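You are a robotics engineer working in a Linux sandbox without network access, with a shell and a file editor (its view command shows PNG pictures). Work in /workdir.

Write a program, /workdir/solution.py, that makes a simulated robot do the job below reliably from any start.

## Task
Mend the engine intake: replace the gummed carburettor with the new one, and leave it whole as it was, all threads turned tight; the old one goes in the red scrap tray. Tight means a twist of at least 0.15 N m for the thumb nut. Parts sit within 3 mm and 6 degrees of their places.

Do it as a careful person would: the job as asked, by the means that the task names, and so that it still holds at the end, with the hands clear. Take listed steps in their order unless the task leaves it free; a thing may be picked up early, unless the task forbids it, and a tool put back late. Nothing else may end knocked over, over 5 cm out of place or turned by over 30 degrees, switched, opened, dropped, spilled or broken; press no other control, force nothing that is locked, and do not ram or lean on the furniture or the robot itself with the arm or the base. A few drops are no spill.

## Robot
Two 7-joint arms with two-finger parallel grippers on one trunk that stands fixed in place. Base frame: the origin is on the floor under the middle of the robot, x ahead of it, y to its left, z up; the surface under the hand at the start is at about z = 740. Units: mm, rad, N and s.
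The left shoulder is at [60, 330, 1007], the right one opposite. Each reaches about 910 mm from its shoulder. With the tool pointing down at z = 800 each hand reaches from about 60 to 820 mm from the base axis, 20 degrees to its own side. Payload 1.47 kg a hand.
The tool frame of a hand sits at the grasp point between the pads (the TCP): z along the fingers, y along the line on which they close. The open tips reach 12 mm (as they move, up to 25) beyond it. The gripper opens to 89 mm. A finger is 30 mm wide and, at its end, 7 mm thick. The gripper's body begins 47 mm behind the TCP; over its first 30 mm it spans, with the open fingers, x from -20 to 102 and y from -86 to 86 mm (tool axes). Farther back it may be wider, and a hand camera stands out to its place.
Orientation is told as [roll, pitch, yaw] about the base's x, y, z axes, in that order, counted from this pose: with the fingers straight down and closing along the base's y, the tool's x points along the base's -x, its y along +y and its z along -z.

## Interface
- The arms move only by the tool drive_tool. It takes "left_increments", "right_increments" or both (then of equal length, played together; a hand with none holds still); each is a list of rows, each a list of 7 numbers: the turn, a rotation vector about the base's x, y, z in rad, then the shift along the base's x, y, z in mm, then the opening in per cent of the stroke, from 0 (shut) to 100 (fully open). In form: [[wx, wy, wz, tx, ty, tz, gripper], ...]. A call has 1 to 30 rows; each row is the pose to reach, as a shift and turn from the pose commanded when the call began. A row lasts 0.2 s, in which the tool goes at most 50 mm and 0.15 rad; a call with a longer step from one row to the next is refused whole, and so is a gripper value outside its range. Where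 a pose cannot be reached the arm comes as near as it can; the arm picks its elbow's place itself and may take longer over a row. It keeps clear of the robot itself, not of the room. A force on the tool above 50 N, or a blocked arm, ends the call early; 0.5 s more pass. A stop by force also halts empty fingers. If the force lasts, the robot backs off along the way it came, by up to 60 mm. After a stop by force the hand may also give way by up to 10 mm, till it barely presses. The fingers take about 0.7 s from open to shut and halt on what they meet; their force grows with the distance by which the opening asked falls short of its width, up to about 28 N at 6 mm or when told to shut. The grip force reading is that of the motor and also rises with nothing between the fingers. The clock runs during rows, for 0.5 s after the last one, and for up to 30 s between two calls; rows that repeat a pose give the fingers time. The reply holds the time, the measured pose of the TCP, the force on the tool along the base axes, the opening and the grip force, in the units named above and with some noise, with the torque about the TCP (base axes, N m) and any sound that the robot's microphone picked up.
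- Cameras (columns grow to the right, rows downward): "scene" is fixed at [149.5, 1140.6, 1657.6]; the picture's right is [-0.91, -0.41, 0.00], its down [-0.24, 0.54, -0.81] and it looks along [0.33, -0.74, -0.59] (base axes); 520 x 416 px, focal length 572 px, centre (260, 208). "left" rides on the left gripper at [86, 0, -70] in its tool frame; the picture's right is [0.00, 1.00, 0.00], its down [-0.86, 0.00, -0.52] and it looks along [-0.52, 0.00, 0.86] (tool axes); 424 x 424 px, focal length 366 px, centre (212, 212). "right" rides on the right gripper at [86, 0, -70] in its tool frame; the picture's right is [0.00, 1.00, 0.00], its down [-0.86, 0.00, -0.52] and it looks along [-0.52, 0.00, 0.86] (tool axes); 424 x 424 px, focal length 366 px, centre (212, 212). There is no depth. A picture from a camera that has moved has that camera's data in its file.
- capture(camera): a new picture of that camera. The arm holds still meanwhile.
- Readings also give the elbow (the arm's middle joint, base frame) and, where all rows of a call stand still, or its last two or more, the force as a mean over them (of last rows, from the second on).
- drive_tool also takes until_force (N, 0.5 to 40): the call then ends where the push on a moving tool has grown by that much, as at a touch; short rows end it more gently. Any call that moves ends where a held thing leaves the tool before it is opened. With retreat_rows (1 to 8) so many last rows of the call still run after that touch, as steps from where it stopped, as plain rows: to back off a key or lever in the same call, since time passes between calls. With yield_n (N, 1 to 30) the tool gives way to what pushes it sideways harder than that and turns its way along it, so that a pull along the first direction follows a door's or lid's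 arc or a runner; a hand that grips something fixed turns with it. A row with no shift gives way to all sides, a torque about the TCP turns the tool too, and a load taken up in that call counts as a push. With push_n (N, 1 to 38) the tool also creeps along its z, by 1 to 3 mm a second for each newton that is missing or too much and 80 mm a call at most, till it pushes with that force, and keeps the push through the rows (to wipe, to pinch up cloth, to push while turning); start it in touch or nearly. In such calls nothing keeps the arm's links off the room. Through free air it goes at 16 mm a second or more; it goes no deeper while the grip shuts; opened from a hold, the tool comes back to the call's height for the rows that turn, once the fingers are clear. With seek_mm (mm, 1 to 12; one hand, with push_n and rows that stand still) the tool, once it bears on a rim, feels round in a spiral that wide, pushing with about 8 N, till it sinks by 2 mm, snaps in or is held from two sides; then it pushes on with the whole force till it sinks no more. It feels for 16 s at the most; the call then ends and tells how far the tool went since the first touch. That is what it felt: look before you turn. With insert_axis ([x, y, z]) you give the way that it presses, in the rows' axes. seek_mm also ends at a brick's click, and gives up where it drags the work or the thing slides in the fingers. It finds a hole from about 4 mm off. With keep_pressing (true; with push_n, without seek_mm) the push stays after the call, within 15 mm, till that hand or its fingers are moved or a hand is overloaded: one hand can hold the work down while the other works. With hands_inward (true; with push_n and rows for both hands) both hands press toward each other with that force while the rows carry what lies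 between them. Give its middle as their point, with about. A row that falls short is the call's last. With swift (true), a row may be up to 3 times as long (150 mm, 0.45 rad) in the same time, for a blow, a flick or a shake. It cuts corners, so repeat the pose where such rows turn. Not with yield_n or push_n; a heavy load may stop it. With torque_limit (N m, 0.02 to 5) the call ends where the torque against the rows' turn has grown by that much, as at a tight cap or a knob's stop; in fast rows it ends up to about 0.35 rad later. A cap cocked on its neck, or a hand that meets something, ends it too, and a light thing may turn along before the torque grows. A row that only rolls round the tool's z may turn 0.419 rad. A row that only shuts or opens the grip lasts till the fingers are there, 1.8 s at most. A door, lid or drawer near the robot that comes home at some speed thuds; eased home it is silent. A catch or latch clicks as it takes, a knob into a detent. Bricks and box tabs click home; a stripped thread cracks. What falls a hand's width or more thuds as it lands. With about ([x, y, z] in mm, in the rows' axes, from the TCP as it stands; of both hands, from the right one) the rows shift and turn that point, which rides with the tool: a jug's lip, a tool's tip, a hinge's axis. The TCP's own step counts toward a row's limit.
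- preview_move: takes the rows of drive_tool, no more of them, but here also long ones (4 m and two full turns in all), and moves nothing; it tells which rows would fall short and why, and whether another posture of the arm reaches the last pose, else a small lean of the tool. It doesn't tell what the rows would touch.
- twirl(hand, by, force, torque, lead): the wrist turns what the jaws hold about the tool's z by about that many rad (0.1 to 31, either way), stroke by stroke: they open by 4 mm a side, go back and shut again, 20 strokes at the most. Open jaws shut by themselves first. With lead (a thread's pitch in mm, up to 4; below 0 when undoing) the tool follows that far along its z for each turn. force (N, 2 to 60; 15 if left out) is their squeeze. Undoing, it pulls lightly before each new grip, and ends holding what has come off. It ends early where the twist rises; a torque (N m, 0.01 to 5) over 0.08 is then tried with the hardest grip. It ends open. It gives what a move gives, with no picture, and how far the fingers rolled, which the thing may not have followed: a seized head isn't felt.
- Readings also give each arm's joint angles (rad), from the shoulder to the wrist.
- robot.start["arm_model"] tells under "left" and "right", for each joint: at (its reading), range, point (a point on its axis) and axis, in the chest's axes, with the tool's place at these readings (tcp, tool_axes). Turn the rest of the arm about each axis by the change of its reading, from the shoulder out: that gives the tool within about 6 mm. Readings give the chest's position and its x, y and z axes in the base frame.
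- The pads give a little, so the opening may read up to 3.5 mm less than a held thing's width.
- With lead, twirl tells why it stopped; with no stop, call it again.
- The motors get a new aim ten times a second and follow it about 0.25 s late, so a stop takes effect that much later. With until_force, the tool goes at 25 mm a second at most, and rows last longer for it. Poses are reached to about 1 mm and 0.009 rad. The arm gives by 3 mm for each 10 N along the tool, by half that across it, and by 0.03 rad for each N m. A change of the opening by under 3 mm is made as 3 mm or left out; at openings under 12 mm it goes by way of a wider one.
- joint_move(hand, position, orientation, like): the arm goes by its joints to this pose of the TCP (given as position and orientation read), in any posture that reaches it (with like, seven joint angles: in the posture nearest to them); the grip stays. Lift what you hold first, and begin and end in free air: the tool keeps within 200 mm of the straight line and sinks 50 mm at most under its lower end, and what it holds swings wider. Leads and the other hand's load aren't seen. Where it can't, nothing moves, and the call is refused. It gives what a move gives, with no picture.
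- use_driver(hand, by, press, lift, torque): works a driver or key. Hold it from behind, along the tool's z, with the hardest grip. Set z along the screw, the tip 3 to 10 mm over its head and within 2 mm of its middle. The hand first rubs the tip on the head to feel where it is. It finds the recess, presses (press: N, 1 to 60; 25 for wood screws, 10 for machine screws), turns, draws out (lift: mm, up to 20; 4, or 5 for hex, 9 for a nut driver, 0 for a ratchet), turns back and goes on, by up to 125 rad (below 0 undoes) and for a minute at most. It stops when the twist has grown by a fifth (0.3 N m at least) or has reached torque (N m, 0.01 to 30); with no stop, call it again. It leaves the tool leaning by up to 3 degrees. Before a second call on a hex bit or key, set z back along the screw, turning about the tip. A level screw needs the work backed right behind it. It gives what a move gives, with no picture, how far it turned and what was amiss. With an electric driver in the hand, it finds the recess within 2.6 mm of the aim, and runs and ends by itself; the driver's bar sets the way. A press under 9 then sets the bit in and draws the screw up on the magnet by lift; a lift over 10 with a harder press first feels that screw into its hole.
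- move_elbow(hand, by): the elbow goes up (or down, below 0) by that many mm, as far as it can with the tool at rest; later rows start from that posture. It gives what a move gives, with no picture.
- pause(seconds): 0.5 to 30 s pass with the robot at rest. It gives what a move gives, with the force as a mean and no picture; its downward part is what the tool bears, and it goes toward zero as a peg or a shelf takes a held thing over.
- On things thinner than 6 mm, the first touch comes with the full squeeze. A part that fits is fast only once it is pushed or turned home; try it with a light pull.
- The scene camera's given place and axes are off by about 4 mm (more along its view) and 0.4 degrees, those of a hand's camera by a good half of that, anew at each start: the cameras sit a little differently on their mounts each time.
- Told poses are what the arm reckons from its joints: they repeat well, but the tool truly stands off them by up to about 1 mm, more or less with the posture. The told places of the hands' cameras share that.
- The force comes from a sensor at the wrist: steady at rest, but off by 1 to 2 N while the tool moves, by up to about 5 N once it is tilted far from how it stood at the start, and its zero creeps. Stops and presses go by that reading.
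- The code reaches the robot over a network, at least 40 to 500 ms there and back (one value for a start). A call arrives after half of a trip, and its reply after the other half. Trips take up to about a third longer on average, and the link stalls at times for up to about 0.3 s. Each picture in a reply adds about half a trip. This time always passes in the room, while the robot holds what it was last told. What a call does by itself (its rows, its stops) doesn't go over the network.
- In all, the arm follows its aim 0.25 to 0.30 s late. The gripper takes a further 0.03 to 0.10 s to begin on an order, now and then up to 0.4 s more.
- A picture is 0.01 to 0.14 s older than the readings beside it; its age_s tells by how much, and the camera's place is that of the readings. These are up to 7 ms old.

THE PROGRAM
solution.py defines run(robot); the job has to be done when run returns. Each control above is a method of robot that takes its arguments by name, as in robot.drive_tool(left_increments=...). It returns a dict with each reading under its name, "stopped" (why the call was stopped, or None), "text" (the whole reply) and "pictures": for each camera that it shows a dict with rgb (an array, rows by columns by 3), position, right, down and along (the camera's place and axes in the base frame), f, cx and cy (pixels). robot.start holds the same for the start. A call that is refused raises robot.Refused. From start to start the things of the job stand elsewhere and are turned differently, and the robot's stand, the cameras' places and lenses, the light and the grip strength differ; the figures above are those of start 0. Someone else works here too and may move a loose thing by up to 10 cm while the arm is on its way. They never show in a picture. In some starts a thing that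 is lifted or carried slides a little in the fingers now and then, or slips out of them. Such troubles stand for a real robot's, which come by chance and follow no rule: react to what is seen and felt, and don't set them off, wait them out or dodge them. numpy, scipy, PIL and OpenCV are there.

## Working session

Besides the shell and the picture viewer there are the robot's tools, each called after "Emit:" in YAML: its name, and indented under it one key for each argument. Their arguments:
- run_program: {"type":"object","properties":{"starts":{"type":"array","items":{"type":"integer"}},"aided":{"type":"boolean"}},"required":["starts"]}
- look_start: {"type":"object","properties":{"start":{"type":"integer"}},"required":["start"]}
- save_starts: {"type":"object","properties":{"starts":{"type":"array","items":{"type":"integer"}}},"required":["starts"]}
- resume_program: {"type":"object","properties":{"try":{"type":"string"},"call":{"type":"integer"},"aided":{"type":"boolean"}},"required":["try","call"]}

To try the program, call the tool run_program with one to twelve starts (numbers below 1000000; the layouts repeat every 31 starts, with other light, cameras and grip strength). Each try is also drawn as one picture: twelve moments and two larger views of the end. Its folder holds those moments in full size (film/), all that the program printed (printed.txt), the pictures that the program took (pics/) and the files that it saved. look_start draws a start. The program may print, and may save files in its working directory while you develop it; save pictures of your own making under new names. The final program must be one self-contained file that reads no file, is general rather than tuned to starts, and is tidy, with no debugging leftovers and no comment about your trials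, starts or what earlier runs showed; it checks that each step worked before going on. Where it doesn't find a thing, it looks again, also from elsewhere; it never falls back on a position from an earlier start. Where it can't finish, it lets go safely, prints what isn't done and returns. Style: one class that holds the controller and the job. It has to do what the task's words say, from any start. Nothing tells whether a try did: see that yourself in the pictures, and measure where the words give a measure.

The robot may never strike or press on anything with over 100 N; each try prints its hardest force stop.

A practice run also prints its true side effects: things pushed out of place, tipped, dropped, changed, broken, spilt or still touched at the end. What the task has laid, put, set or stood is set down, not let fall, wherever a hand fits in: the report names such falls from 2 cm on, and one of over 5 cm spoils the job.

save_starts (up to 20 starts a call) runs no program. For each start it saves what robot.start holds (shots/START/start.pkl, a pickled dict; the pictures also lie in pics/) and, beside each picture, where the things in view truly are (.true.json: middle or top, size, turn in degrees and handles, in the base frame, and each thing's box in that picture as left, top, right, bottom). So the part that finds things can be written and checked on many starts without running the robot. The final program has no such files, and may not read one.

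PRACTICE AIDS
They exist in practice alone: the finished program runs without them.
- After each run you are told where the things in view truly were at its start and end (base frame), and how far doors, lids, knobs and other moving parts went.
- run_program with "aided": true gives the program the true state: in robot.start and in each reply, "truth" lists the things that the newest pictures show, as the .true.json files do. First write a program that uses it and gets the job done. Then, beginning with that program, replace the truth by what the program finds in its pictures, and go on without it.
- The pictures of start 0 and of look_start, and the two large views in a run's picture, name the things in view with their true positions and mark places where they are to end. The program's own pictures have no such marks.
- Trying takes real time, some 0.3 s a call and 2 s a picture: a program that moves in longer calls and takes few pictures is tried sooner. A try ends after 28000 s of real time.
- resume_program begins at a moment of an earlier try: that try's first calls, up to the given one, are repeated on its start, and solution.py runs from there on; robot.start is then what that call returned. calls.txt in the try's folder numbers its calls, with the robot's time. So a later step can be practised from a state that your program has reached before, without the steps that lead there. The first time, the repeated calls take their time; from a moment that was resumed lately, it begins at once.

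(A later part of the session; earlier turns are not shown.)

```bash
cd /workdir; ls; ls dev dev/parts; cat dev/parts/a_geometry.py dev/parts/b_shapes.py
```

```text
dev
pics
runs
shots
solution.py
start0
view
dev:
core.py
grid.py
lib.py
mont.py
parts
summ.py
t1.py
t2.py
t3.py
t4.py
t5.py
vlib.py
x1.py
x2.py
x3.py
x4.py
x5.py
x6.py
x7.py
x8.py

dev/parts:
a_geometry.py
b_shapes.py
c_vision.py
"""Replace the gummed carburettor of an engine intake with the new one.

Lengths are in mm and angles in rad; a pose is a 4 x 4 matrix. The frame of a part lies in the
middle of its top face, with x along the line of the studs, y to the back and z up.
"""
from itertools import product
from types import SimpleNamespace

import cv2
import numpy as np
from numpy.linalg import inv, norm
from scipy.spatial.transform import Rotation

# ------------------------------------------------------------------------------------ geometry

DOWN = np.diag([-1.0, 1.0, -1.0, 1.0])  # the tool at yaw 0 with its fingers straight down


def pose(shift=(0, 0, 0), turn=(0, 0, 0)):
    matrix = np.eye(4)
    matrix[:3, :3] = cv2.Rodrigues(np.array(turn, float))[0]
    matrix[:3, 3] = shift
    return matrix


def upright(x=0, y=0, z=0, yaw=0):
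    return pose((x, y, z), (0, 0, yaw))


def apply(matrix, points):
    return np.asarray(points, float) @ matrix[:3, :3].T + matrix[:3, 3]


def turn_of(matrix):
    return Rotation.from_matrix(matrix[:3, :3]).as_rotvec()


def yaw_of(matrix):
    return np.arctan2(matrix[1, 0] - matrix[0, 1], matrix[0, 0] + matrix[1, 1])


def wrap(angle):
    return (angle + np.pi) % (2 * np.pi) - np.pi


def raised(matrix, by):
    return upright(z=by) @ matrix


def apart(first, second):
    """The level distance between two poses."""
    return norm(first[:2, 3] - second[:2, 3])


# -------------------------------------------------------------------------------------- shapes

RED, TEAL, GREY, DARK, BROWN, GREEN = range(6)
STUDS = (-27.0, 27.0)


def circle(x, radius, y=0.0, corners=24):
    angles = np.arange(corners) * 2 * np.pi / corners
    return np.c_[x + radius * np.cos(angles), y + radius * np.sin(angles)]


def hull(*outlines):
    return cv2.convexHull(np.vstack(outlines).astype(np.float32))[:, 0].astype(float)


def rim(outline, z, count, cap=1, wall=True):
    """Points along a level outline: place, direction, and the two faces that meet there."""
    closed = np.vstack([outline, outline[:1]])
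    sides = np.diff(closed, axis=0)
    length = np.r_[0, np.cumsum(norm(sides, axis=1))]
    along = (np.arange(count) + 0.5) * length[-1] / count
    side = np.searchsorted(length, along) - 1
    way = sides[side] / norm(sides[side], axis=1)[:, None]
    points = np.zeros((count, 4, 3))
    points[:, 0, :2] = closed[side] + way * (along - length[side])[:, None]
    points[:, 0, 2] = z
    points[:, 1, :2] = way
    points[:, 2, 2] = cap
    points[:, 3, :2] = way[:, ::-1] * (wall, -wall)
    return points


def hole(x, radius, z, count):
    return rim(circle(x, radius), z, count, wall=False)


def spots(colour, xs, ys, z):
    return np.array([(x, y, z, colour) for x in xs for y in ys], float)


def shape(edges, colours, box, period):
    """What a part looks like: its edges, coloured spots, bounding box and period of symmetry."""
    return SimpleNamespace(edges=np.concatenate(edges), spots=np.vstack(colours),
                           box=np.array(box, float), period=period)


def nut_edges(x, z):
    head = [rim(circle(x, 12.3), z - depth, 20, cap=-1) for depth in (1.2, 11.5)]
    return head + [hole(x, 11.35, z, 28), hole(x, 3.1, z, 20)]


def carburettor(metal, label):
    outline = hull(circle(0, 18), *(circle(x, 9, corners=12) for x in STUDS))
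    edges = [rim(outline, 0, 72), rim(outline, -6.5, 24, cap=-1), rim(outline, -50, 48, cap=-1),
             hole(0, 8.9, -0.8, 28)] + [hole(x, 3.4, -0.8, 14) for x in STUDS]
    colours = [spots(metal, (-17, 17), (-5, 5), 0), spots(metal, (0,), (-13.5, 13.5), 0),
               spots(label, (-8, 0, 8), (-29.5, -36), -7)]
    return shape(edges, colours, [(-36, -43, -50), (36, 25, 0)], 2 * np.pi)


OVAL = hull(*(circle(x, 29.7, corners=12) for x in STUDS))
COVER_EDGES = [rim(OVAL, 0, 112), rim(OVAL, -39.2, 64, cap=-1)]
COVER_SPOTS = spots(RED, (-40, -15, 15, 40), (-19, 19), 0)

NUT = shape(nut_edges(0, 0), [spots(DARK, (-6, 6), (-6, 6), 0), spots(DARK, (0,), (0,), 0)],
            [(-12.5, -12.5, -18), (12.5, 12.5, 0)], 0)
CLEANER = shape(COVER_EDGES + [hole(x, 3.5, -0.3, 16) for x in STUDS],
                [COVER_SPOTS], [(-56.5, -29.5, -44), (56.5, 29.5, 0)], np.pi)
INTAKE = shape(COVER_EDGES + nut_edges(STUDS[0], 18) + nut_edges(STUDS[1], 18),
               [COVER_SPOTS, spots(DARK, (-31, -23, 23, 31), (-3, 3), 17)],
               [(-56.5, -29.5, -170), (56.5, 29.5, 18)], np.pi)
OLD_CARBURETTOR = carburettor(BROWN, RED)
NEW_CARBURETTOR = carburettor(GREY, GREEN)
TRAY_OUTLINE = hull(*(circle(x, 10, y) for x in (-65, 65) for y in (-50, 50)))
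TRAY = shape([rim(TRAY_OUTLINE, 0, 96), rim(TRAY_OUTLINE, -35, 48, cap=-1)],
             [spots(RED, (-65, -30, 30, 65), (-50, 0, 50), -5)],
             [(-75, -60, -35), (75, 60, 0)], np.pi)
```

```bash
cd /workdir; cat dev/parts/c_vision.py; cat dev/core.py
```

```text
# -------------------------------------------------------------------------------------- vision

WAYS = 8  # edge directions told apart in a search


def make_view(picture):
    """A picture with its camera, its colour classes and the strength and direction of its edges."""
    rgb = picture["rgb"].astype(np.float32)
    red, green, blue = cv2.GaussianBlur(rgb, (0, 0), 0.8).transpose(2, 0, 1)
    total = red + green + blue + 30
    warm, yellow = (red - green) / total, (green - blue) / total
    grey = (abs(warm) < 0.06) & (abs(yellow) < 0.045)
    colours = np.array([(warm > 0.07) & (yellow < 0.45 * warm),
                        (warm < -0.025) & (yellow > 0) & (yellow < 0.035 - 0.4 * warm),
                        grey & (total > 240), grey & (total < 480),
                        (warm > 0.01) & (yellow > 0.03) & (yellow > 0.45 * warm),
                        (warm < -0.02) & (yellow > 0.035 - 0.4 * warm)], np.float32)
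    tone = cv2.GaussianBlur(np.log(rgb + 40), (0, 0), 0.8)
    dx, dy = (cv2.Scharr(tone, -1, *order) / 32 for order in ((1, 0), (0, 1)))
    camera = np.eye(4)
    axes = np.array([picture[name] for name in ("right", "down", "along")]).T
    camera[:3, :3] = Rotation.from_matrix(axes).as_matrix()
    camera[:3, 3] = picture["position"]
    return SimpleNamespace(pose=camera, f=picture["f"], colours=colours,
                           centre=np.array([picture["cx"], picture["cy"]]) - 0.5,
                           slope=np.dstack([(dx * dx).sum(2), (dx * dy).sum(2), (dy * dy).sum(2)]))


def pixels(view, points):
    """Where points, given in the camera's frame, show in the picture."""
    return points[..., :2] / np.maximum(points[..., 2:], 1) * view.f + view.centre


def in_picture(view, at):
    return ((at > 1) & (at < np.array(view.slope.shape[1::-1]) - 2)).all(-1)


def read_layers(view, layers, layer, at, outside):
    inside = in_picture(view, at)
    column, row = np.moveaxis((at * inside[..., None] + 0.5).astype(int), -1, 0)
    return np.where(inside, layers[layer, row, column], outside)


def contrast(slope, across):
    """The contrast of an edge that is crossed in the given direction; 1 is just a clear one."""
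    xx, xy, yy = np.moveaxis(slope, -1, 0)
    x, y = across[..., 0], across[..., 1]
    square = np.maximum(xx * x * x + 2 * xy * x * y + yy * y * y, 0)
    return np.sqrt(square * (square / np.maximum(xx + yy, square + 1e-9)) ** 3) / 0.04


def saturated(value):
    return value ** 2 / (1 + value ** 2)


def project_edges(view, edges, turn, shift):
    """Pixels and crossing directions of edge points, and which of them face the camera."""
    place, way, cap, wall = np.moveaxis(edges @ turn.T, 1, 0)
    place = place + shift[..., None, :]
    at = pixels(view, place)
    way = pixels(view, place + 0.1 * way) - at
    across = way[..., ::-1] * (1, -1) / (norm(way, axis=-1, keepdims=True) + 1e-9)
    facing = np.minimum((place * cap).sum(-1), (place * wall).sum(-1)) < 0
    return at, across, facing


def colour_match(view, form, turn, shift):
    at = pixels(view, form.spots[:, :3] @ turn.T + shift[..., None, :])
    return read_layers(view, view.colours, form.spots[:, 3].astype(int), at, 0.5).mean(-1)


def nearest_edges(view, form, seen, reach):
    """For a part at a pose in the camera's frame: the picture's edge next to each of its own."""
    at, across, facing = project_edges(view, form.edges, seen[:3, :3], seen[:3, 3])
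    facing &= in_picture(view, at)
    steps = np.arange(-2.5 * reach - 0.5, 2.5 * reach + 0.6, 0.5)
    line = (at[:, None] + across[:, None] * steps[:, None]).astype(np.float32)
    sharp = contrast(cv2.remap(view.slope, line, None, cv2.INTER_CUBIC), across[:, None])
    before, here, after = sharp[:, :-2], sharp[:, 1:-1], sharp[:, 2:]
    offset = steps[1:-1] + 0.25 * (after - before) / np.maximum(2 * here - before - after, 1e-6)
    peak = (here >= before) & (here > after)
    weight = peak * saturated(here / reach ** 0.5) * np.exp(-0.5 * np.minimum((offset / reach) ** 2, 50))
    best = np.arange(len(at)), weight.argmax(1)
    target = at + across * (offset * peak)[best][:, None]
    return target, across, weight[best] * facing, facing


def fit(form, views, model, spread, reach):
    """Adjust parameters, each expected within its spread, till a part's edges meet the pictures'.

    model(parameters) gives the part's pose in the frame of each view's camera. Returns the
    parameters and the share of the edges that were found.
    """
    spread = np.array(spread, float)
    values = np.zeros(len(spread))
    for width in np.r_[np.geomspace(max(reach, 1), 1, 7), 1, 1]:
        matches = [nearest_edges(view, form, seen, width)
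                   for view, seen in zip(views, model(values * spread))]

        def misfit(trial):
            errors = [trial * 0.7 * width]
            for view, seen, match in zip(views, model(trial * spread), matches):
                target, across, weight, _ = match
                off = pixels(view, apply(seen, form.edges[:, 0])) - target
                errors.append((off * across).sum(1) * np.sqrt(weight))
            return np.concatenate(errors)

        now = misfit(values)
        slopes = np.array([misfit(values + step) - now for step in np.eye(len(values)) * 1e-3])
        values = values - np.linalg.lstsq(slopes.T * 1e3, now, rcond=None)[0]
    found = sum(match[2].sum() for match in matches)
    return values * spread, found / max(sum(match[3].sum() for match in matches), 50)


def recognise(view, form, turns, places, step, spread):
    """The best pose of a part among all the given turns and places, refined, and its score.

    The spread tells how far the refinement may go: three shifts and three turns in the base frame.
    """
    to_camera = inv(view.pose)
    shifts = apply(to_camera, places)
    shifts = shifts[in_picture(view, pixels(view, shifts)) & (shifts[:, 2] > 20)]
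    if not len(shifts):
        return None, 0.0
    turns = [(to_camera @ turn)[:3, :3] for turn in turns]
    colour = np.array([colour_match(view, form, turn, shifts) for turn in turns])
    likely = colour >= max(colour.max() - 0.3, 0.3)
    if not likely.any():
        return None, 0.0
    slack = max(step * view.f / np.median(shifts[likely.any(0), 2]), 2)
    angles = np.arange(WAYS) * np.pi / WAYS
    layers = np.array([cv2.dilate(saturated(contrast(view.slope, across)).astype(np.float32),
                                  np.ones((int(slack / 1.5) * 2 + 1,) * 2))
                       for across in np.c_[np.cos(angles), np.sin(angles)]])
    layers -= 0.6 * layers.mean(0)
    score = np.full(colour.shape, -1.0)
    for index, turn in enumerate(turns):
        chosen = np.flatnonzero(likely[index])
        at, across, facing = project_edges(view, form.edges[::2], turn, shifts[chosen])
        way = np.round(np.arctan2(across[..., 1], across[..., 0]) * WAYS / np.pi).astype(int) % WAYS
        edges = (read_layers(view, layers, way, at, 0.15) * facing).sum(1)
        score[index, chosen] = edges / np.maximum(facing.sum(1), 1) + 0.4 * colour[index, chosen]
    best = None, 0.0
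    for _ in range(6):
        index, place = np.unravel_index(score.argmax(), score.shape)
        if score[index, place] < 0:
            break
        alike = [np.trace(turn.T @ turns[index]) > 2.75 for turn in turns]
        score[np.ix_(alike, norm(shifts - shifts[place], axis=1) < 2.5 * step)] = -1
        seen = np.eye(4)
        seen[:3, :3], seen[:3, 3] = turns[index], shifts[place]
        found = refine(view, form, view.pose @ seen, spread, slack)
        best = max(best, found, key=lambda candidate: candidate[1])
    return best


def refine(view, form, guess, spread, reach):
    """A part's pose near a guess, and a score from 0 to 1 for its edges and colours."""
    def moved(by):
        result = pose(turn=by[3:]) @ guess
        result[:3, 3] = guess[:3, 3] + by[:3]
        return result

    to_camera = inv(view.pose)
    by, edges = fit(form, [view], lambda values: [to_camera @ moved(values)], spread, reach)
    seen = to_camera @ moved(by)
    return moved(by), edges * (0.4 + 0.6 * colour_match(view, form, seen[:3, :3], seen[:3, 3]))


def find_standing(view, form, top, middle, radius, play=1.0):
    """Look for an upright part whose top is at a height, within a radius of a point."""
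    step = 1.2 + 0.07 * form.box[1, 0]
    steps = np.arange(-radius, radius + 1, step)
    x, y = np.meshgrid(steps, steps)
    places = np.c_[x.ravel() + middle[0], y.ravel() + middle[1], np.full(x.size, top)]
    at = pixels(view, apply(inv(view.pose), places))
    places = places[read_layers(view, cv2.erode(view.colours[TEAL], None)[None], 0, at, 1) == 0]
    yaws = np.arange(0, form.period + 1e-3, np.pi / 18)[1 if form.period else 0:]
    spread = (20, 20, play, 1e-6, 1e-6, 0.3 if form.period else 1e-6)
    return recognise(view, form, [upright(yaw=yaw) for yaw in yaws], places, step, spread)


def find_held(view, form, tool, expected):
    """Look for a part between the pads, where it may have slid and swung from its expected pose."""
    spread = (5, 5, 5, 0.1, 0.1, 0.1)
    found = refine(view, form, expected, spread, 3)
    if found[1] > 0.7:
        return found
    slides = list(product(np.arange(-12, 13, 1.5), (-1.5, 0, 1.5), np.arange(-6, 16, 1.5)))
    places = expected[:3, 3] + np.array(slides) @ tool[:3, :3].T
    turns = [pose(turn=tool[:3, 1] * swing) @ expected for swing in np.arange(-10, 11) * 0.05]
    return max(found, recognise(view, form, turns, places, 1.2, spread), key=lambda pair: pair[1])


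import numpy as np, cv2, pickle
from scipy.spatial.transform import Rotation
DOWN=np.diag([-1.,1.,-1.,1.])
def pose(shift=(0,0,0),turn=(0,0,0)):
    T=np.eye(4); T[:3,:3]=cv2.Rodrigues(np.array(turn,float))[0]; T[:3,3]=shift; return T
def upright(x,y,z,yaw): return pose((x,y,z),(0,0,yaw))
def apply(T,P): return np.asarray(P)@T[:3,:3].T+T[:3,3]
def rotvec(T): return Rotation.from_matrix(T[:3,:3]).as_rotvec()
def wrap(a): return (a+np.pi)%(2*np.pi)-np.pi
def arm_model(start,hand):
    m=start['arm_model'][hand]; C=np.array(start['chest axes']).T; o=np.array(start['chest position'])
    ax=np.array(m['axis'])@C.T; T=np.eye(4)
    T[:3,:3]=Rotation.from_matrix(C@np.array(m['tool_axes']).T).as_matrix(); T[:3,3]=C@np.array(m['tcp'])+o
    return dict(at=np.array(m['at']),rng=np.array(m['range']),pt=np.array(m['point'])@C.T+o,ax=ax/np.linalg.norm(ax,axis=1)[:,None],tool=T,side=1 if hand=='left' else -1)
def forward(m,q):
    T=np.eye(4);P=np.empty((7,3));A=np.empty((7,3))
    for i in range(7):
        P[i]=apply(T,m['pt'][i]);A[i]=T[:3,:3]@m['ax'][i]
        S=pose(turn=A[i]*(q[i]-m['at'][i])); S[:3,3]=P[i]-S[:3,:3]@P[i]; T=S@T
    return T@m['tool'],P,A
def posture(m,T):
    d=T[:3,3]-m['pt'][0]
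    q=np.array([-m['side']*np.arctan2(d[1],d[0]),0.3,0,1.6,0,1.3,0]); free=[0,1,3,4,5,6]
    F=forward(m,q)[0]; E=F[:3,:3].T@T[:3,:3]
    q[6]=-m['side']*np.arctan2(E[1,0]-E[0,1],E[0,0]+E[1,1])
    for it in range(40):
        F,P,A=forward(m,q)
        e=np.r_[(T[:3,3]-F[:3,3])/300,cv2.Rodrigues(T[:3,:3]@F[:3,:3].T)[0].ravel()]
        if np.abs(e).max()<1e-3:
            q[6]=wrap(q[6]); return q
        J=np.vstack([np.cross(A,F[:3,3]-P).T/300,A.T])[:,free]
        s=np.linalg.solve(J.T@J+1e-4*np.eye(6),J.T@e); q[free]+=s/max(1,np.abs(s).max()/0.4)
        q[3]=max(q[3],0.45)
    return None
```

```bash
cd /workdir; cat dev/x8.py; cat dev/lib.py; cat dev/t2.py; cat dev/vlib.py
```

```text
def run(robot):
    S=robot.start; M={h:arm_model(S,h) for h in('left','right')}
    T={t['name']:t for t in S['truth']}
    last=[S]
    def jm(h,P):
        q=posture(M[h],P)
        if q is None or abs(q[6])>3.0: print('no posture',h,P[:3,3],q); return False
        rpy=Rotation.from_matrix((P@DOWN)[:3,:3]).as_euler('xyz')
        try: d=robot.joint_move(hand=h,position=P[:3,3].tolist(),orientation=rpy.tolist(),like=q.tolist())
        except robot.Refused as e: print('refused',e); return False
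        print(h,'dt %.1f'%(d['time_s']-last[0]['time_s']),np.round(np.array(d[h+'_position'])-P[:3,3],1),np.round(np.array(d[h+'_joint angles'])-q,2),d['stopped']); last[0]=d
        return True
    def snap(cam,name):
        d=robot.capture(camera=cam); pickle.dump(d,open(name+'.pkl','wb')); return d
    e=np.array(T['air cleaner cover']['centre']); main='left' if e[1]>0 else 'right'; other='right' if main=='left' else 'left'
    sg=M[main]['side']
    jm(other,upright(280,-sg*430,1130,-sg*1.0)@DOWN)
    for i,(dy,z,yaw) in enumerate([(0,1040,0.6),(0,1000,np.pi/2),(0,1000,np.pi),(0,1000,1.5*np.pi),(27,985,1.5*np.pi),(27,940,1.5*np.pi),(27,940,np.pi/2),(0,1000,np.pi/2)]):
        if jm(main,upright(e[0],e[1]+dy,z,sg*yaw)@DOWN) and i<7: snap(main,'e%d'%i)
    jm(main,upright(280,sg*430,1130,sg*1.0)@DOWN)
    d=snap('scene','s0')
    T.update({t['name']:t for t in d['truth']})
    prev=None
    for name,key in (('new carburettor','c'),('red scrap tray','t')):
        if name not in T: continue
        c=np.array(T[name].get('centre',T[name].get('top')))
        h='left' if c[1]>0 else 'right'; s=M[h]['side']
        if prev and prev!=h: jm(prev,upright(280,-s*430,1130,-s*1.0)@DOWN)
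        prev=h
        r=c[:2]-M[h]['pt'][0][:2]; az=np.arctan2(r[1],r[0]); u=r/np.linalg.norm(r)
        for i,(back,z,yaw,tilt) in enumerate([(170,1020,0.35*s,0),(max(0,np.linalg.norm(r)-670),990,np.pi/2*s,0)]):
            if jm(h,upright(c[0]-u[0]*back,c[1]-u[1]*back,z,az+yaw)@DOWN): snap(h,'%s%d'%(key,i))
import numpy as np, cv2, pickle, time
from scipy.spatial.transform import Rotation as Rot
R0=np.diag([-1.,1.,-1.])
def Rof(rpy): return Rot.from_euler('xyz',rpy).as_matrix()@R0
def rpy_of(R): return Rot.from_matrix(R@R0.T).as_euler('xyz')
class Arm:
    def __init__(s,robot,hand):
        s.r=robot; s.h=hand; s.last=robot.start; s.sync(); s.g=s.last[hand+'_grip_width']/0.89; s.g=min(100,s.g)
    def sync(s):
        s.p=np.array(s.last[s.h+'_position'],float); s.R=Rof(s.last[s.h+'_orientation'])
    def show(s,tag=''):
        d=s.last;h=s.h
        print(tag,'t=%.1f'%d['time_s'],d[h+'_position'],d[h+'_orientation'],'F',d[h+'_force'],'T',d[h+'_wrist_torque'],'w',d[h+'_grip_width'],d[h+'_grasp_force'],'stop',d['stopped'],'pics',list(d.get('pictures',{})),'q',d[h+'_joint angles'])
        extra=[l for l in d['text'].split('\n') if not l.startswith(('left_','right_','time_s','chest'))]
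        if extra: print('     >>',extra)
    def move(s,p=None,R=None,g=None,step=40,rstep=0.14,hold=0,tag='',**kw):
        p=s.p if p is None else np.array(p,float); R=s.R if R is None else R
        if g is not None: s.g=g
        while True:
            dp=p-s.p; w=Rot.from_matrix(R@s.R.T).as_rotvec()
            n=max(1,int(np.ceil(max(np.linalg.norm(dp)/step,np.linalg.norm(w)/rstep))))
            m=min(n,30-hold)
            rows=[list(w*k/n)+list(dp*k/n)+[s.g] for k in range(1,m+1)]
            rows+=[rows[-1]]*hold
            s.last=s.r.drive_tool(**{s.h+'_increments':[[float(x) for x in r] for r in rows]},**kw)
            s.p=s.p+dp*m/n; s.R=Rot.from_rotvec(w*m/n).as_matrix()@s.R
            if s.last['stopped']: s.sync(); break
            if m==n: break
        s.show(tag); return s.last
    def snap(s,name,cam=None):
        d=s.r.capture(camera=cam or s.h); p=d['pictures'][cam or s.h]
        pickle.dump(d,open(name+'.pkl','wb')); return d
    def lookat(s,target,dist,az,el,**kw):
        # camera looks at target from azimuth az (direction of view), elevation el (deg below horizontal)
        az,el=np.radians([az,el])
        along=np.array([np.cos(az)*np.cos(el),np.sin(az)*np.cos(el),-np.sin(el)])
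        right=np.array([-np.sin(az),np.cos(az),0]); down=np.cross(along,right)
        C=np.array([[0,1,0],[-0.8557,0,-0.5176],[-0.5176,0,0.8557]]).T
        R=np.array([right,down,along]).T@C.T
        p=np.array(target)-dist*along-R@np.array([86,0,-70])
        return s.move(p,R,**kw)
    def call(s,name,tag='',**kw):
        s.last=getattr(s.r,name)(**kw); s.sync(); s.show(tag or name); return s.last
    def truth(s,cam='scene'):
        d=s.r.capture(camera=cam)
        for t in d.get('truth',{}).get('things',[]) if isinstance(d.get('truth'),dict) else d.get('truth',[]):
            print('      T',t['name'],t.get('centre',t.get('top')),t['yaw'],t.get('tilt'),t.get('foot_top_z'),t['size'])
def G(w): return max(0,min(100,w/0.89))
def Rz(a): return Rof([0,0,a])
class Kin:
    def __init__(s,start,hand):
        m=start['arm_model'][hand]; s.at=np.array(m['at']); s.rng=np.array(m['range'])
        C=np.array(start['chest axes']).T; o=np.array(start['chest position'])
        s.pt=np.array(m['point'])@C.T+o; s.ax=np.array(m['axis'])@C.T; s.ax/=np.linalg.norm(s.ax,axis=1)[:,None]
        s.tcp=C@np.array(m['tcp'])+o; s.R=Rot.from_matrix(C@np.array(m['tool_axes']).T).as_matrix()
    def fk(s,q):
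        R=np.eye(3);t=np.zeros(3);P=[];A=[]
        for i in range(7):
            p=R@s.pt[i]+t;a=R@s.ax[i];P.append(p);A.append(a)
            Q=cv2.Rodrigues(a*(q[i]-s.at[i]))[0];R=Q@R;t=Q@(t-p)+p
        return R@s.tcp+t,R@s.R,np.array(P),np.array(A)
class Arm2(Arm):
    def __init__(s,robot,hand):
        super().__init__(robot,hand); s.sg=1 if hand=='left' else -1
    def q(s): return np.array(s.last[s.h+'_joint angles'])
    def pos(s): return np.array(s.last[s.h+'_position'])
    def show(s,tag=''):
        d=s.last;h=s.h
        print(tag,'t=%.1f'%d['time_s'],d[h+'_position'],d[h+'_orientation'],'F',d[h+'_force'],'T',d[h+'_wrist_torque'],'w',d[h+'_grip_width'],d[h+'_grasp_force'],'q',d[h+'_joint angles'])
        extra=[l for l in d['text'].split('\n') if not l.startswith(('left_','right_','time_s','chest','left joints','right joints','stops so far'))]
        if extra: print('     >>',extra)
    def yaw(s):
        y=rpy_of(s.R)[2]; c=s.sg*(s.q()[6]+2.8)
        return c+(y-c+np.pi)%(2*np.pi)-np.pi
    def rows(s,rows,tag='',**kw):
        rows=np.array(rows,float)
        s.last=s.r.drive_tool(**{s.h+'_increments':rows.tolist()},**kw)
        s.p=s.p+rows[-1,3:6]; s.R=Rot.from_rotvec(rows[-1,:3]).as_matrix()@s.R; s.g=rows[-1,6]
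        if s.last['stopped']: s.sync()
        s.show(tag); return s.last
    def go(s,p,yaw,g=None,tag=''):
        if g is not None: s.g=g
        p=np.array(p,float); dy=yaw-s.yaw()
        w0=Rot.from_matrix(Rz(s.yaw())@s.R.T).as_rotvec()
        if abs(dy)>0.5 and np.linalg.norm(p-s.p)/45<abs(dy)/0.14:
            if np.linalg.norm(w0)>1e-3: s.move(R=Rz(s.yaw()))
            n=int(np.ceil(abs(dy)/0.41)); s.rows([[0,0,dy*k/n,0,0,0,s.g] for k in range(1,n+1)],tag='roll')
        return s.move(p,Rz(yaw),tag=tag,step=45)
    def settle(s,p,n=3,tol=0.2):
        for i in range(n):
            e=np.array(p)-s.pos()
            if np.abs(e).max()<tol: break
            s.move(s.p+e,tag='settle')
    def unscrew(s):
        for k in range(10):
            d=-s.sg*2.85-s.q()[6]; d*=s.sg
            n=int(np.ceil(abs(d)/0.41))
            s.rows([[0,0,0,0,0,0,G(33)]]+[[0,0,d*i/n,0,0,0,G(33)] for i in range(1,n+1)]+[[0,0,d,0,0,0,0]],tag='back')
            d=5.7;n=14
            r=s.rows([[0,0,d*i/n,0,0,d*i/n/6.283,0] for i in range(1,n+1)]+[[0,0,d,0,0,d/6.283+3.5,0]]*2,tag='turn')
            if r[s.h+'_force'][2]>-2: return True
            s.rows([[0,0,0,0,0,-3.5,0]],tag='relax')
def tr(L,names,cam='scene'):
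    d=L.r.capture(camera=cam)
    for t in d.get('truth',[]):
        if any(n in t['name'] for n in names): print('      T',t['name'],t.get('centre',t.get('top')),t['yaw'],t.get('tilt'),t.get('foot_top_z'))
import sys; sys.path.insert(0,'/workdir/dev')
from t1 import *
ims=[]
for s in (3,6,10,18,22,29):
    V=[];print('start',s)
    for i in range(7):
        try: d,k,p=load(f'runs/013_start{s}/e{i}.pkl')
        except FileNotFoundError: continue
        G=tpose(truth(d,'air cleaner cover')[0],910); v=make_view(p); t0=time.time()
        T,sc=find_standing(v,INTAKE,910,G[:2,3]+[11,7],50,3); print('   ',i,err(T,G,np.pi),'%.2f %.1fs'%(sc,time.time()-t0)); V.append(v)
        if s in(6,22) and i in(1,2,5): ims.append(draw(p,v,INTAKE,T,1.5))
        if i==1: T1=T
    for use in ([1,2,3],[0,1,2,3],[1,2,3,5,6]):
      for zs in (1e-3,5):
        W=[V[i] for i in use if i<len(V)]; T0=T1.copy(); T0[2,3]=910
        model=lambda x:[inv(v.pose@pose(x[4:7],x[7:10]))@T0@upright(*x[:4]) for v in W]
        t0=time.time();x,sc=fit(INTAKE,W,model,[5,5,zs,0.05,2,2,2,.004,.004,.004],6)
        T=T0@upright(*x[:4]); fix=pose(x[4:7],x[7:10]); res=[]
        for v in V:
            u=SimpleNamespace(**vars(v)); u.pose=v.pose@fix
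            R,_=refine(u,INTAKE,T,(5,5,1e-6,1e-6,1e-6,.1),2); res.append(np.round(R[:2,3]-T[:2,3],2))
        print(use,err(T,G,np.pi),'%.2f'%sc,np.round(x[4:7],2),np.round(x[7:]*1000,1),'%.1fs'%(time.time()-t0),*res)
sheet(ims,3)
import sys; sys.path.insert(0,'/workdir/dev')
from core import *
import glob,json
def load(f):
    d=pickle.load(open(f,'rb')); k=list(d['pictures'])[0]; return d,k,d['pictures'][k]
def camT(p):
    T=np.eye(4); T[:3,:3]=Rotation.from_matrix(np.array([p['right'],p['down'],p['along']]).T).as_matrix(); T[:3,3]=p['position']; return T
def proj(p,C,P):
    Q=apply(np.linalg.inv(C),P); return Q[...,:2]/Q[...,2:]*p['f']+[p['cx']-0.5,p['cy']-0.5]
def rect(p,C,T,half,res):
    g=np.arange(-half,half+res/2,res); X,Y=np.meshgrid(g,-g)
    uv=proj(p,C,apply(T,np.stack([X,Y,0*X],-1))).astype('f4')
    return cv2.remap(p['rgb'],uv[...,0],uv[...,1],cv2.INTER_CUBIC)
def truth(d,name):
    return [t for t in d['truth'] if t['name']==name]
def tpose(t,z=None):
    c=t.get('centre',t.get('top')); return upright(c[0],c[1],c[2] if z is None else z,np.radians(t['yaw']))
def grid(im,half,res,step=10):
    im=im[:,:,::-1].copy()
    for v in range(-int(half//step)*step,int(half)+1,step):
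        k=int(round((v+half)/res))
        for w in range(-int(half//step)*step,int(half)+1,step):
            cv2.circle(im,(k,int(round((half-w)/res))),1,(255,255,0),-1)
    return im
def start_truth(s):
    T={}
    for c in ['scene','left','right']:
        for t in json.load(open(f'/workdir/shots/{s}/pics/000_{c}.true.json'))['things']: T.setdefault(t['name'],t)
    return T
```

```bash
cd /workdir; cat dev/t1.py; cat dev/t3.py; cat dev/summ.py; cat dev/grid.py; ls runs
```

```text
import sys,time; sys.path.insert(0,'/workdir/dev')
import vlib; from vlib import load,truth,tpose,start_truth,glob,pickle
exec(''.join(open('/workdir/dev/parts/'+f).read() for f in ['a_geometry.py','b_shapes.py','c_vision.py']))
def draw(p,v,form,T,sc=2,txt=''):
    im=cv2.resize(p['rgb'][:,:,::-1],None,fx=sc,fy=sc,interpolation=cv2.INTER_CUBIC)
    if T is not None:
        seen=inv(v.pose)@T
        tg,ac,w,fc=nearest_edges(v,form,seen,1)
        at=pixels(v,apply(seen,form.edges[:,0]))
        for a,ww,f in zip(at,w,fc):
            if f: cv2.circle(im,tuple(((a+0.5)*sc).astype(int)),1,(0,255,255) if ww>0.4 else (255,0,255),-1)
        for a in pixels(v,apply(seen,form.spots[:,:3])): cv2.circle(im,tuple(((a+0.5)*sc).astype(int)),1,(255,128,0),-1)
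    cv2.putText(im,txt,(5,18),0,0.6,(255,0,255),2)
    return im
def sheet(ims,cols,out='view/a.png'):
    H=max(i.shape[0] for i in ims);W=max(i.shape[1] for i in ims)
    ims=[np.pad(i,((0,H-i.shape[0]),(0,W-i.shape[1]),(0,0))) for i in ims]
    while len(ims)%cols: ims.append(np.zeros_like(ims[0]))
    cv2.imwrite(out,np.vstack([np.hstack(ims[i:i+cols]) for i in range(0,len(ims),cols)]))
def err(T,G,period):
    if T is None: return 'none'
    dy=yaw_of(T)-yaw_of(G); dy=(dy+period/2)%period-period/2 if period else 0
    return '%6.1f %6.1f %5.1f %6.1f'%(*(T[:3,3]-G[:3,3]),np.degrees(dy))
if __name__=='__main__':
  for s in range(31):
    p=pickle.load(open(f'shots/{s}/start.pkl','rb'))['pictures']['scene']; t=start_truth(s); v=make_view(p); o='%2d'%s
    for form,G in ((INTAKE,tpose(t['air cleaner cover'],910)),(TRAY,tpose(t['red scrap tray'],775)),(NEW_CARBURETTOR,tpose(t['new carburettor'])@pose((0,9,25)))):
        t0=time.time(); T,sc=find_standing(v,form,G[2,3],(600,0),650); o+=' | %s  %.2f %.1fs'%(err(T,G,form.period),sc,time.time()-t0)
    print(o)
import sys; sys.path.insert(0,'/workdir/dev')
from t1 import *
M=np.eye(4); M[:3,:3]=Rotation.from_matrix(np.array([[0,1,0],[-0.856,0,-0.517],[-0.517,0,0.856]]).T).as_matrix(); M[:3,3]=[85.7,0,-69.7]
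ims=[]
cases=[('009_start0/'+n,OLD_CARBURETTOR,upright(0,0,11,-np.pi/2)@DOWN) for n in('a2','a4','b3','d0')]+[('009_start0/'+n,NEW_CARBURETTOR,upright(0,0,11,-np.pi/2)@DOWN) for n in('e2','e3')]
cases+=[(n,CLEANER,upright(0,0,-24.3)@DOWN) for n in('008_start0/u2','008_start0/u4','010_start0/a1','010_start0/a3')]
cases+=[(n,NUT,upright(0,0,11)@DOWN) for n in('005_start0/n0_2','005_start0/n0_4','010_start0/n0_1','010_start0/n0_2','010_start0/n1_2')]
for n,form,grip in cases:
    d,k,p=load(f'runs/{n}.pkl'); v=make_view(p); tool=v.pose@inv(M); E=tool@inv(grip)
    for off in [(0,0,0,0,0,0),(3,0,-4,0,0.25,0)]:
        t0=time.time(); T,sc=find_held(v,form,tool,tool@pose(off[:3],off[3:])@inv(grip)); D=inv(E)@T
        print(n,np.round(D[:3,3],2),np.round(np.degrees(turn_of(D)),2),'%.2f %.1fs'%(sc,time.time()-t0))
    ims.append(draw(p,v,form,T,1.6,n)[200:,100:-100])
sheet(ims,4)
ims=[]
cases=[('008_start0/u6',CLEANER,784),('008_start0/u0',CLEANER,910),('008_start0/c0',OLD_CARBURETTOR,866),('008_start0/c1',OLD_CARBURETTOR,866),('009_start0/a0',OLD_CARBURETTOR,866),('009_start0/d1',OLD_CARBURETTOR,794),('009_start0/d1',TRAY,775),('009_start0/e0',NEW_CARBURETTOR,790),('009_start0/e0',NUT,758),('009_start0/e0',CLEANER,784),('010_start0/a0',NEW_CARBURETTOR,866),('010_start0/n1_0',NUT,758),('010_start0/a0',NUT,758),('004_start0/c0',NEW_CARBURETTOR,790),('004_start0/c1',NEW_CARBURETTOR,790)]
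for n,form,z in cases:
    d,k,p=load(f'runs/{n}.pkl'); v=make_view(p); t0=time.time(); T,sc=find_standing(v,form,z,v.pose[:2,3],400)
    print(n,np.round(T[:3,3],1),round(np.degrees(yaw_of(T)),1),'%.2f %.1fs'%(sc,time.time()-t0)); ims.append(draw(p,v,form,T,1,n))
sheet(ims,5,'view/b.png')
for f in sorted(glob.glob('runs/013*/[ct]*.pkl')):
    d,k,p=load(f); v=make_view(p); t=start_truth(int(f.split('start')[1].split('/')[0]))
    form,G=(TRAY,tpose(t['red scrap tray'],775)) if '/t' in f else (NEW_CARBURETTOR,tpose(t['new carburettor'])@pose((0,9,25)))
    t0=time.time(); T,sc=find_standing(v,form,G[2,3],G[:2,3]+3,300); print(f,err(T,G,form.period),'%.2f %.1fs'%(sc,time.time()-t0))
import json,pickle,glob
for s in range(31):
    T={}
    for c in ['scene','left','right']:
        for t in json.load(open(f'shots/{s}/pics/000_{c}.true.json'))['things']:
            k=(t['name'],tuple(t.get('centre',t.get('top'))))
            T[k]=t
    d=pickle.load(open(f'shots/{s}/start.pkl','rb'))
    print('==',s,d['left_position'],d['right_position'],d['pictures']['scene']['position'],d['pictures']['scene']['f'],d['pictures']['left']['f'],d['pictures']['left']['rgb'].shape)
    for k,t in T.items():
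        print('   ',k,t['size'],t['yaw'],t.get('foot_top_z'),t.get('tilt'))
import sys,pickle,numpy as np,cv2
# usage: grid.py out cols scale files...
out,cols,sc=sys.argv[1],int(sys.argv[2]),float(sys.argv[3])
ims=[]
for f in sys.argv[4:]:
    if f.endswith('.pkl'):
        d=pickle.load(open(f,'rb')); im=list(d['pictures'].values())[0]['rgb'][:,:,::-1]
    else: im=cv2.imread(f)
    im=cv2.resize(im,None,fx=sc,fy=sc,interpolation=cv2.INTER_CUBIC)
    cv2.putText(im,f.split('/')[-1][:-4],(5,18),0,0.6,(255,0,255),2)
    ims.append(im)
H=max(i.shape[0] for i in ims);W=max(i.shape[1] for i in ims)
ims=[np.pad(i,((0,H-i.shape[0]),(0,W-i.shape[1]),(0,0))) for i in ims]
while len(ims)%cols: ims.append(np.zeros_like(ims[0]))
cv2.imwrite(out,np.vstack([np.hstack(ims[i:i+cols]) for i in range(0,len(ims),cols)]))
002_start1
004_start0
005_start0
006_start0
007_start0
008_start0
009_start0
010_start0
011_start0
012_start0
013_start10
013_start18
013_start22
013_start29
013_start3
013_start6
```

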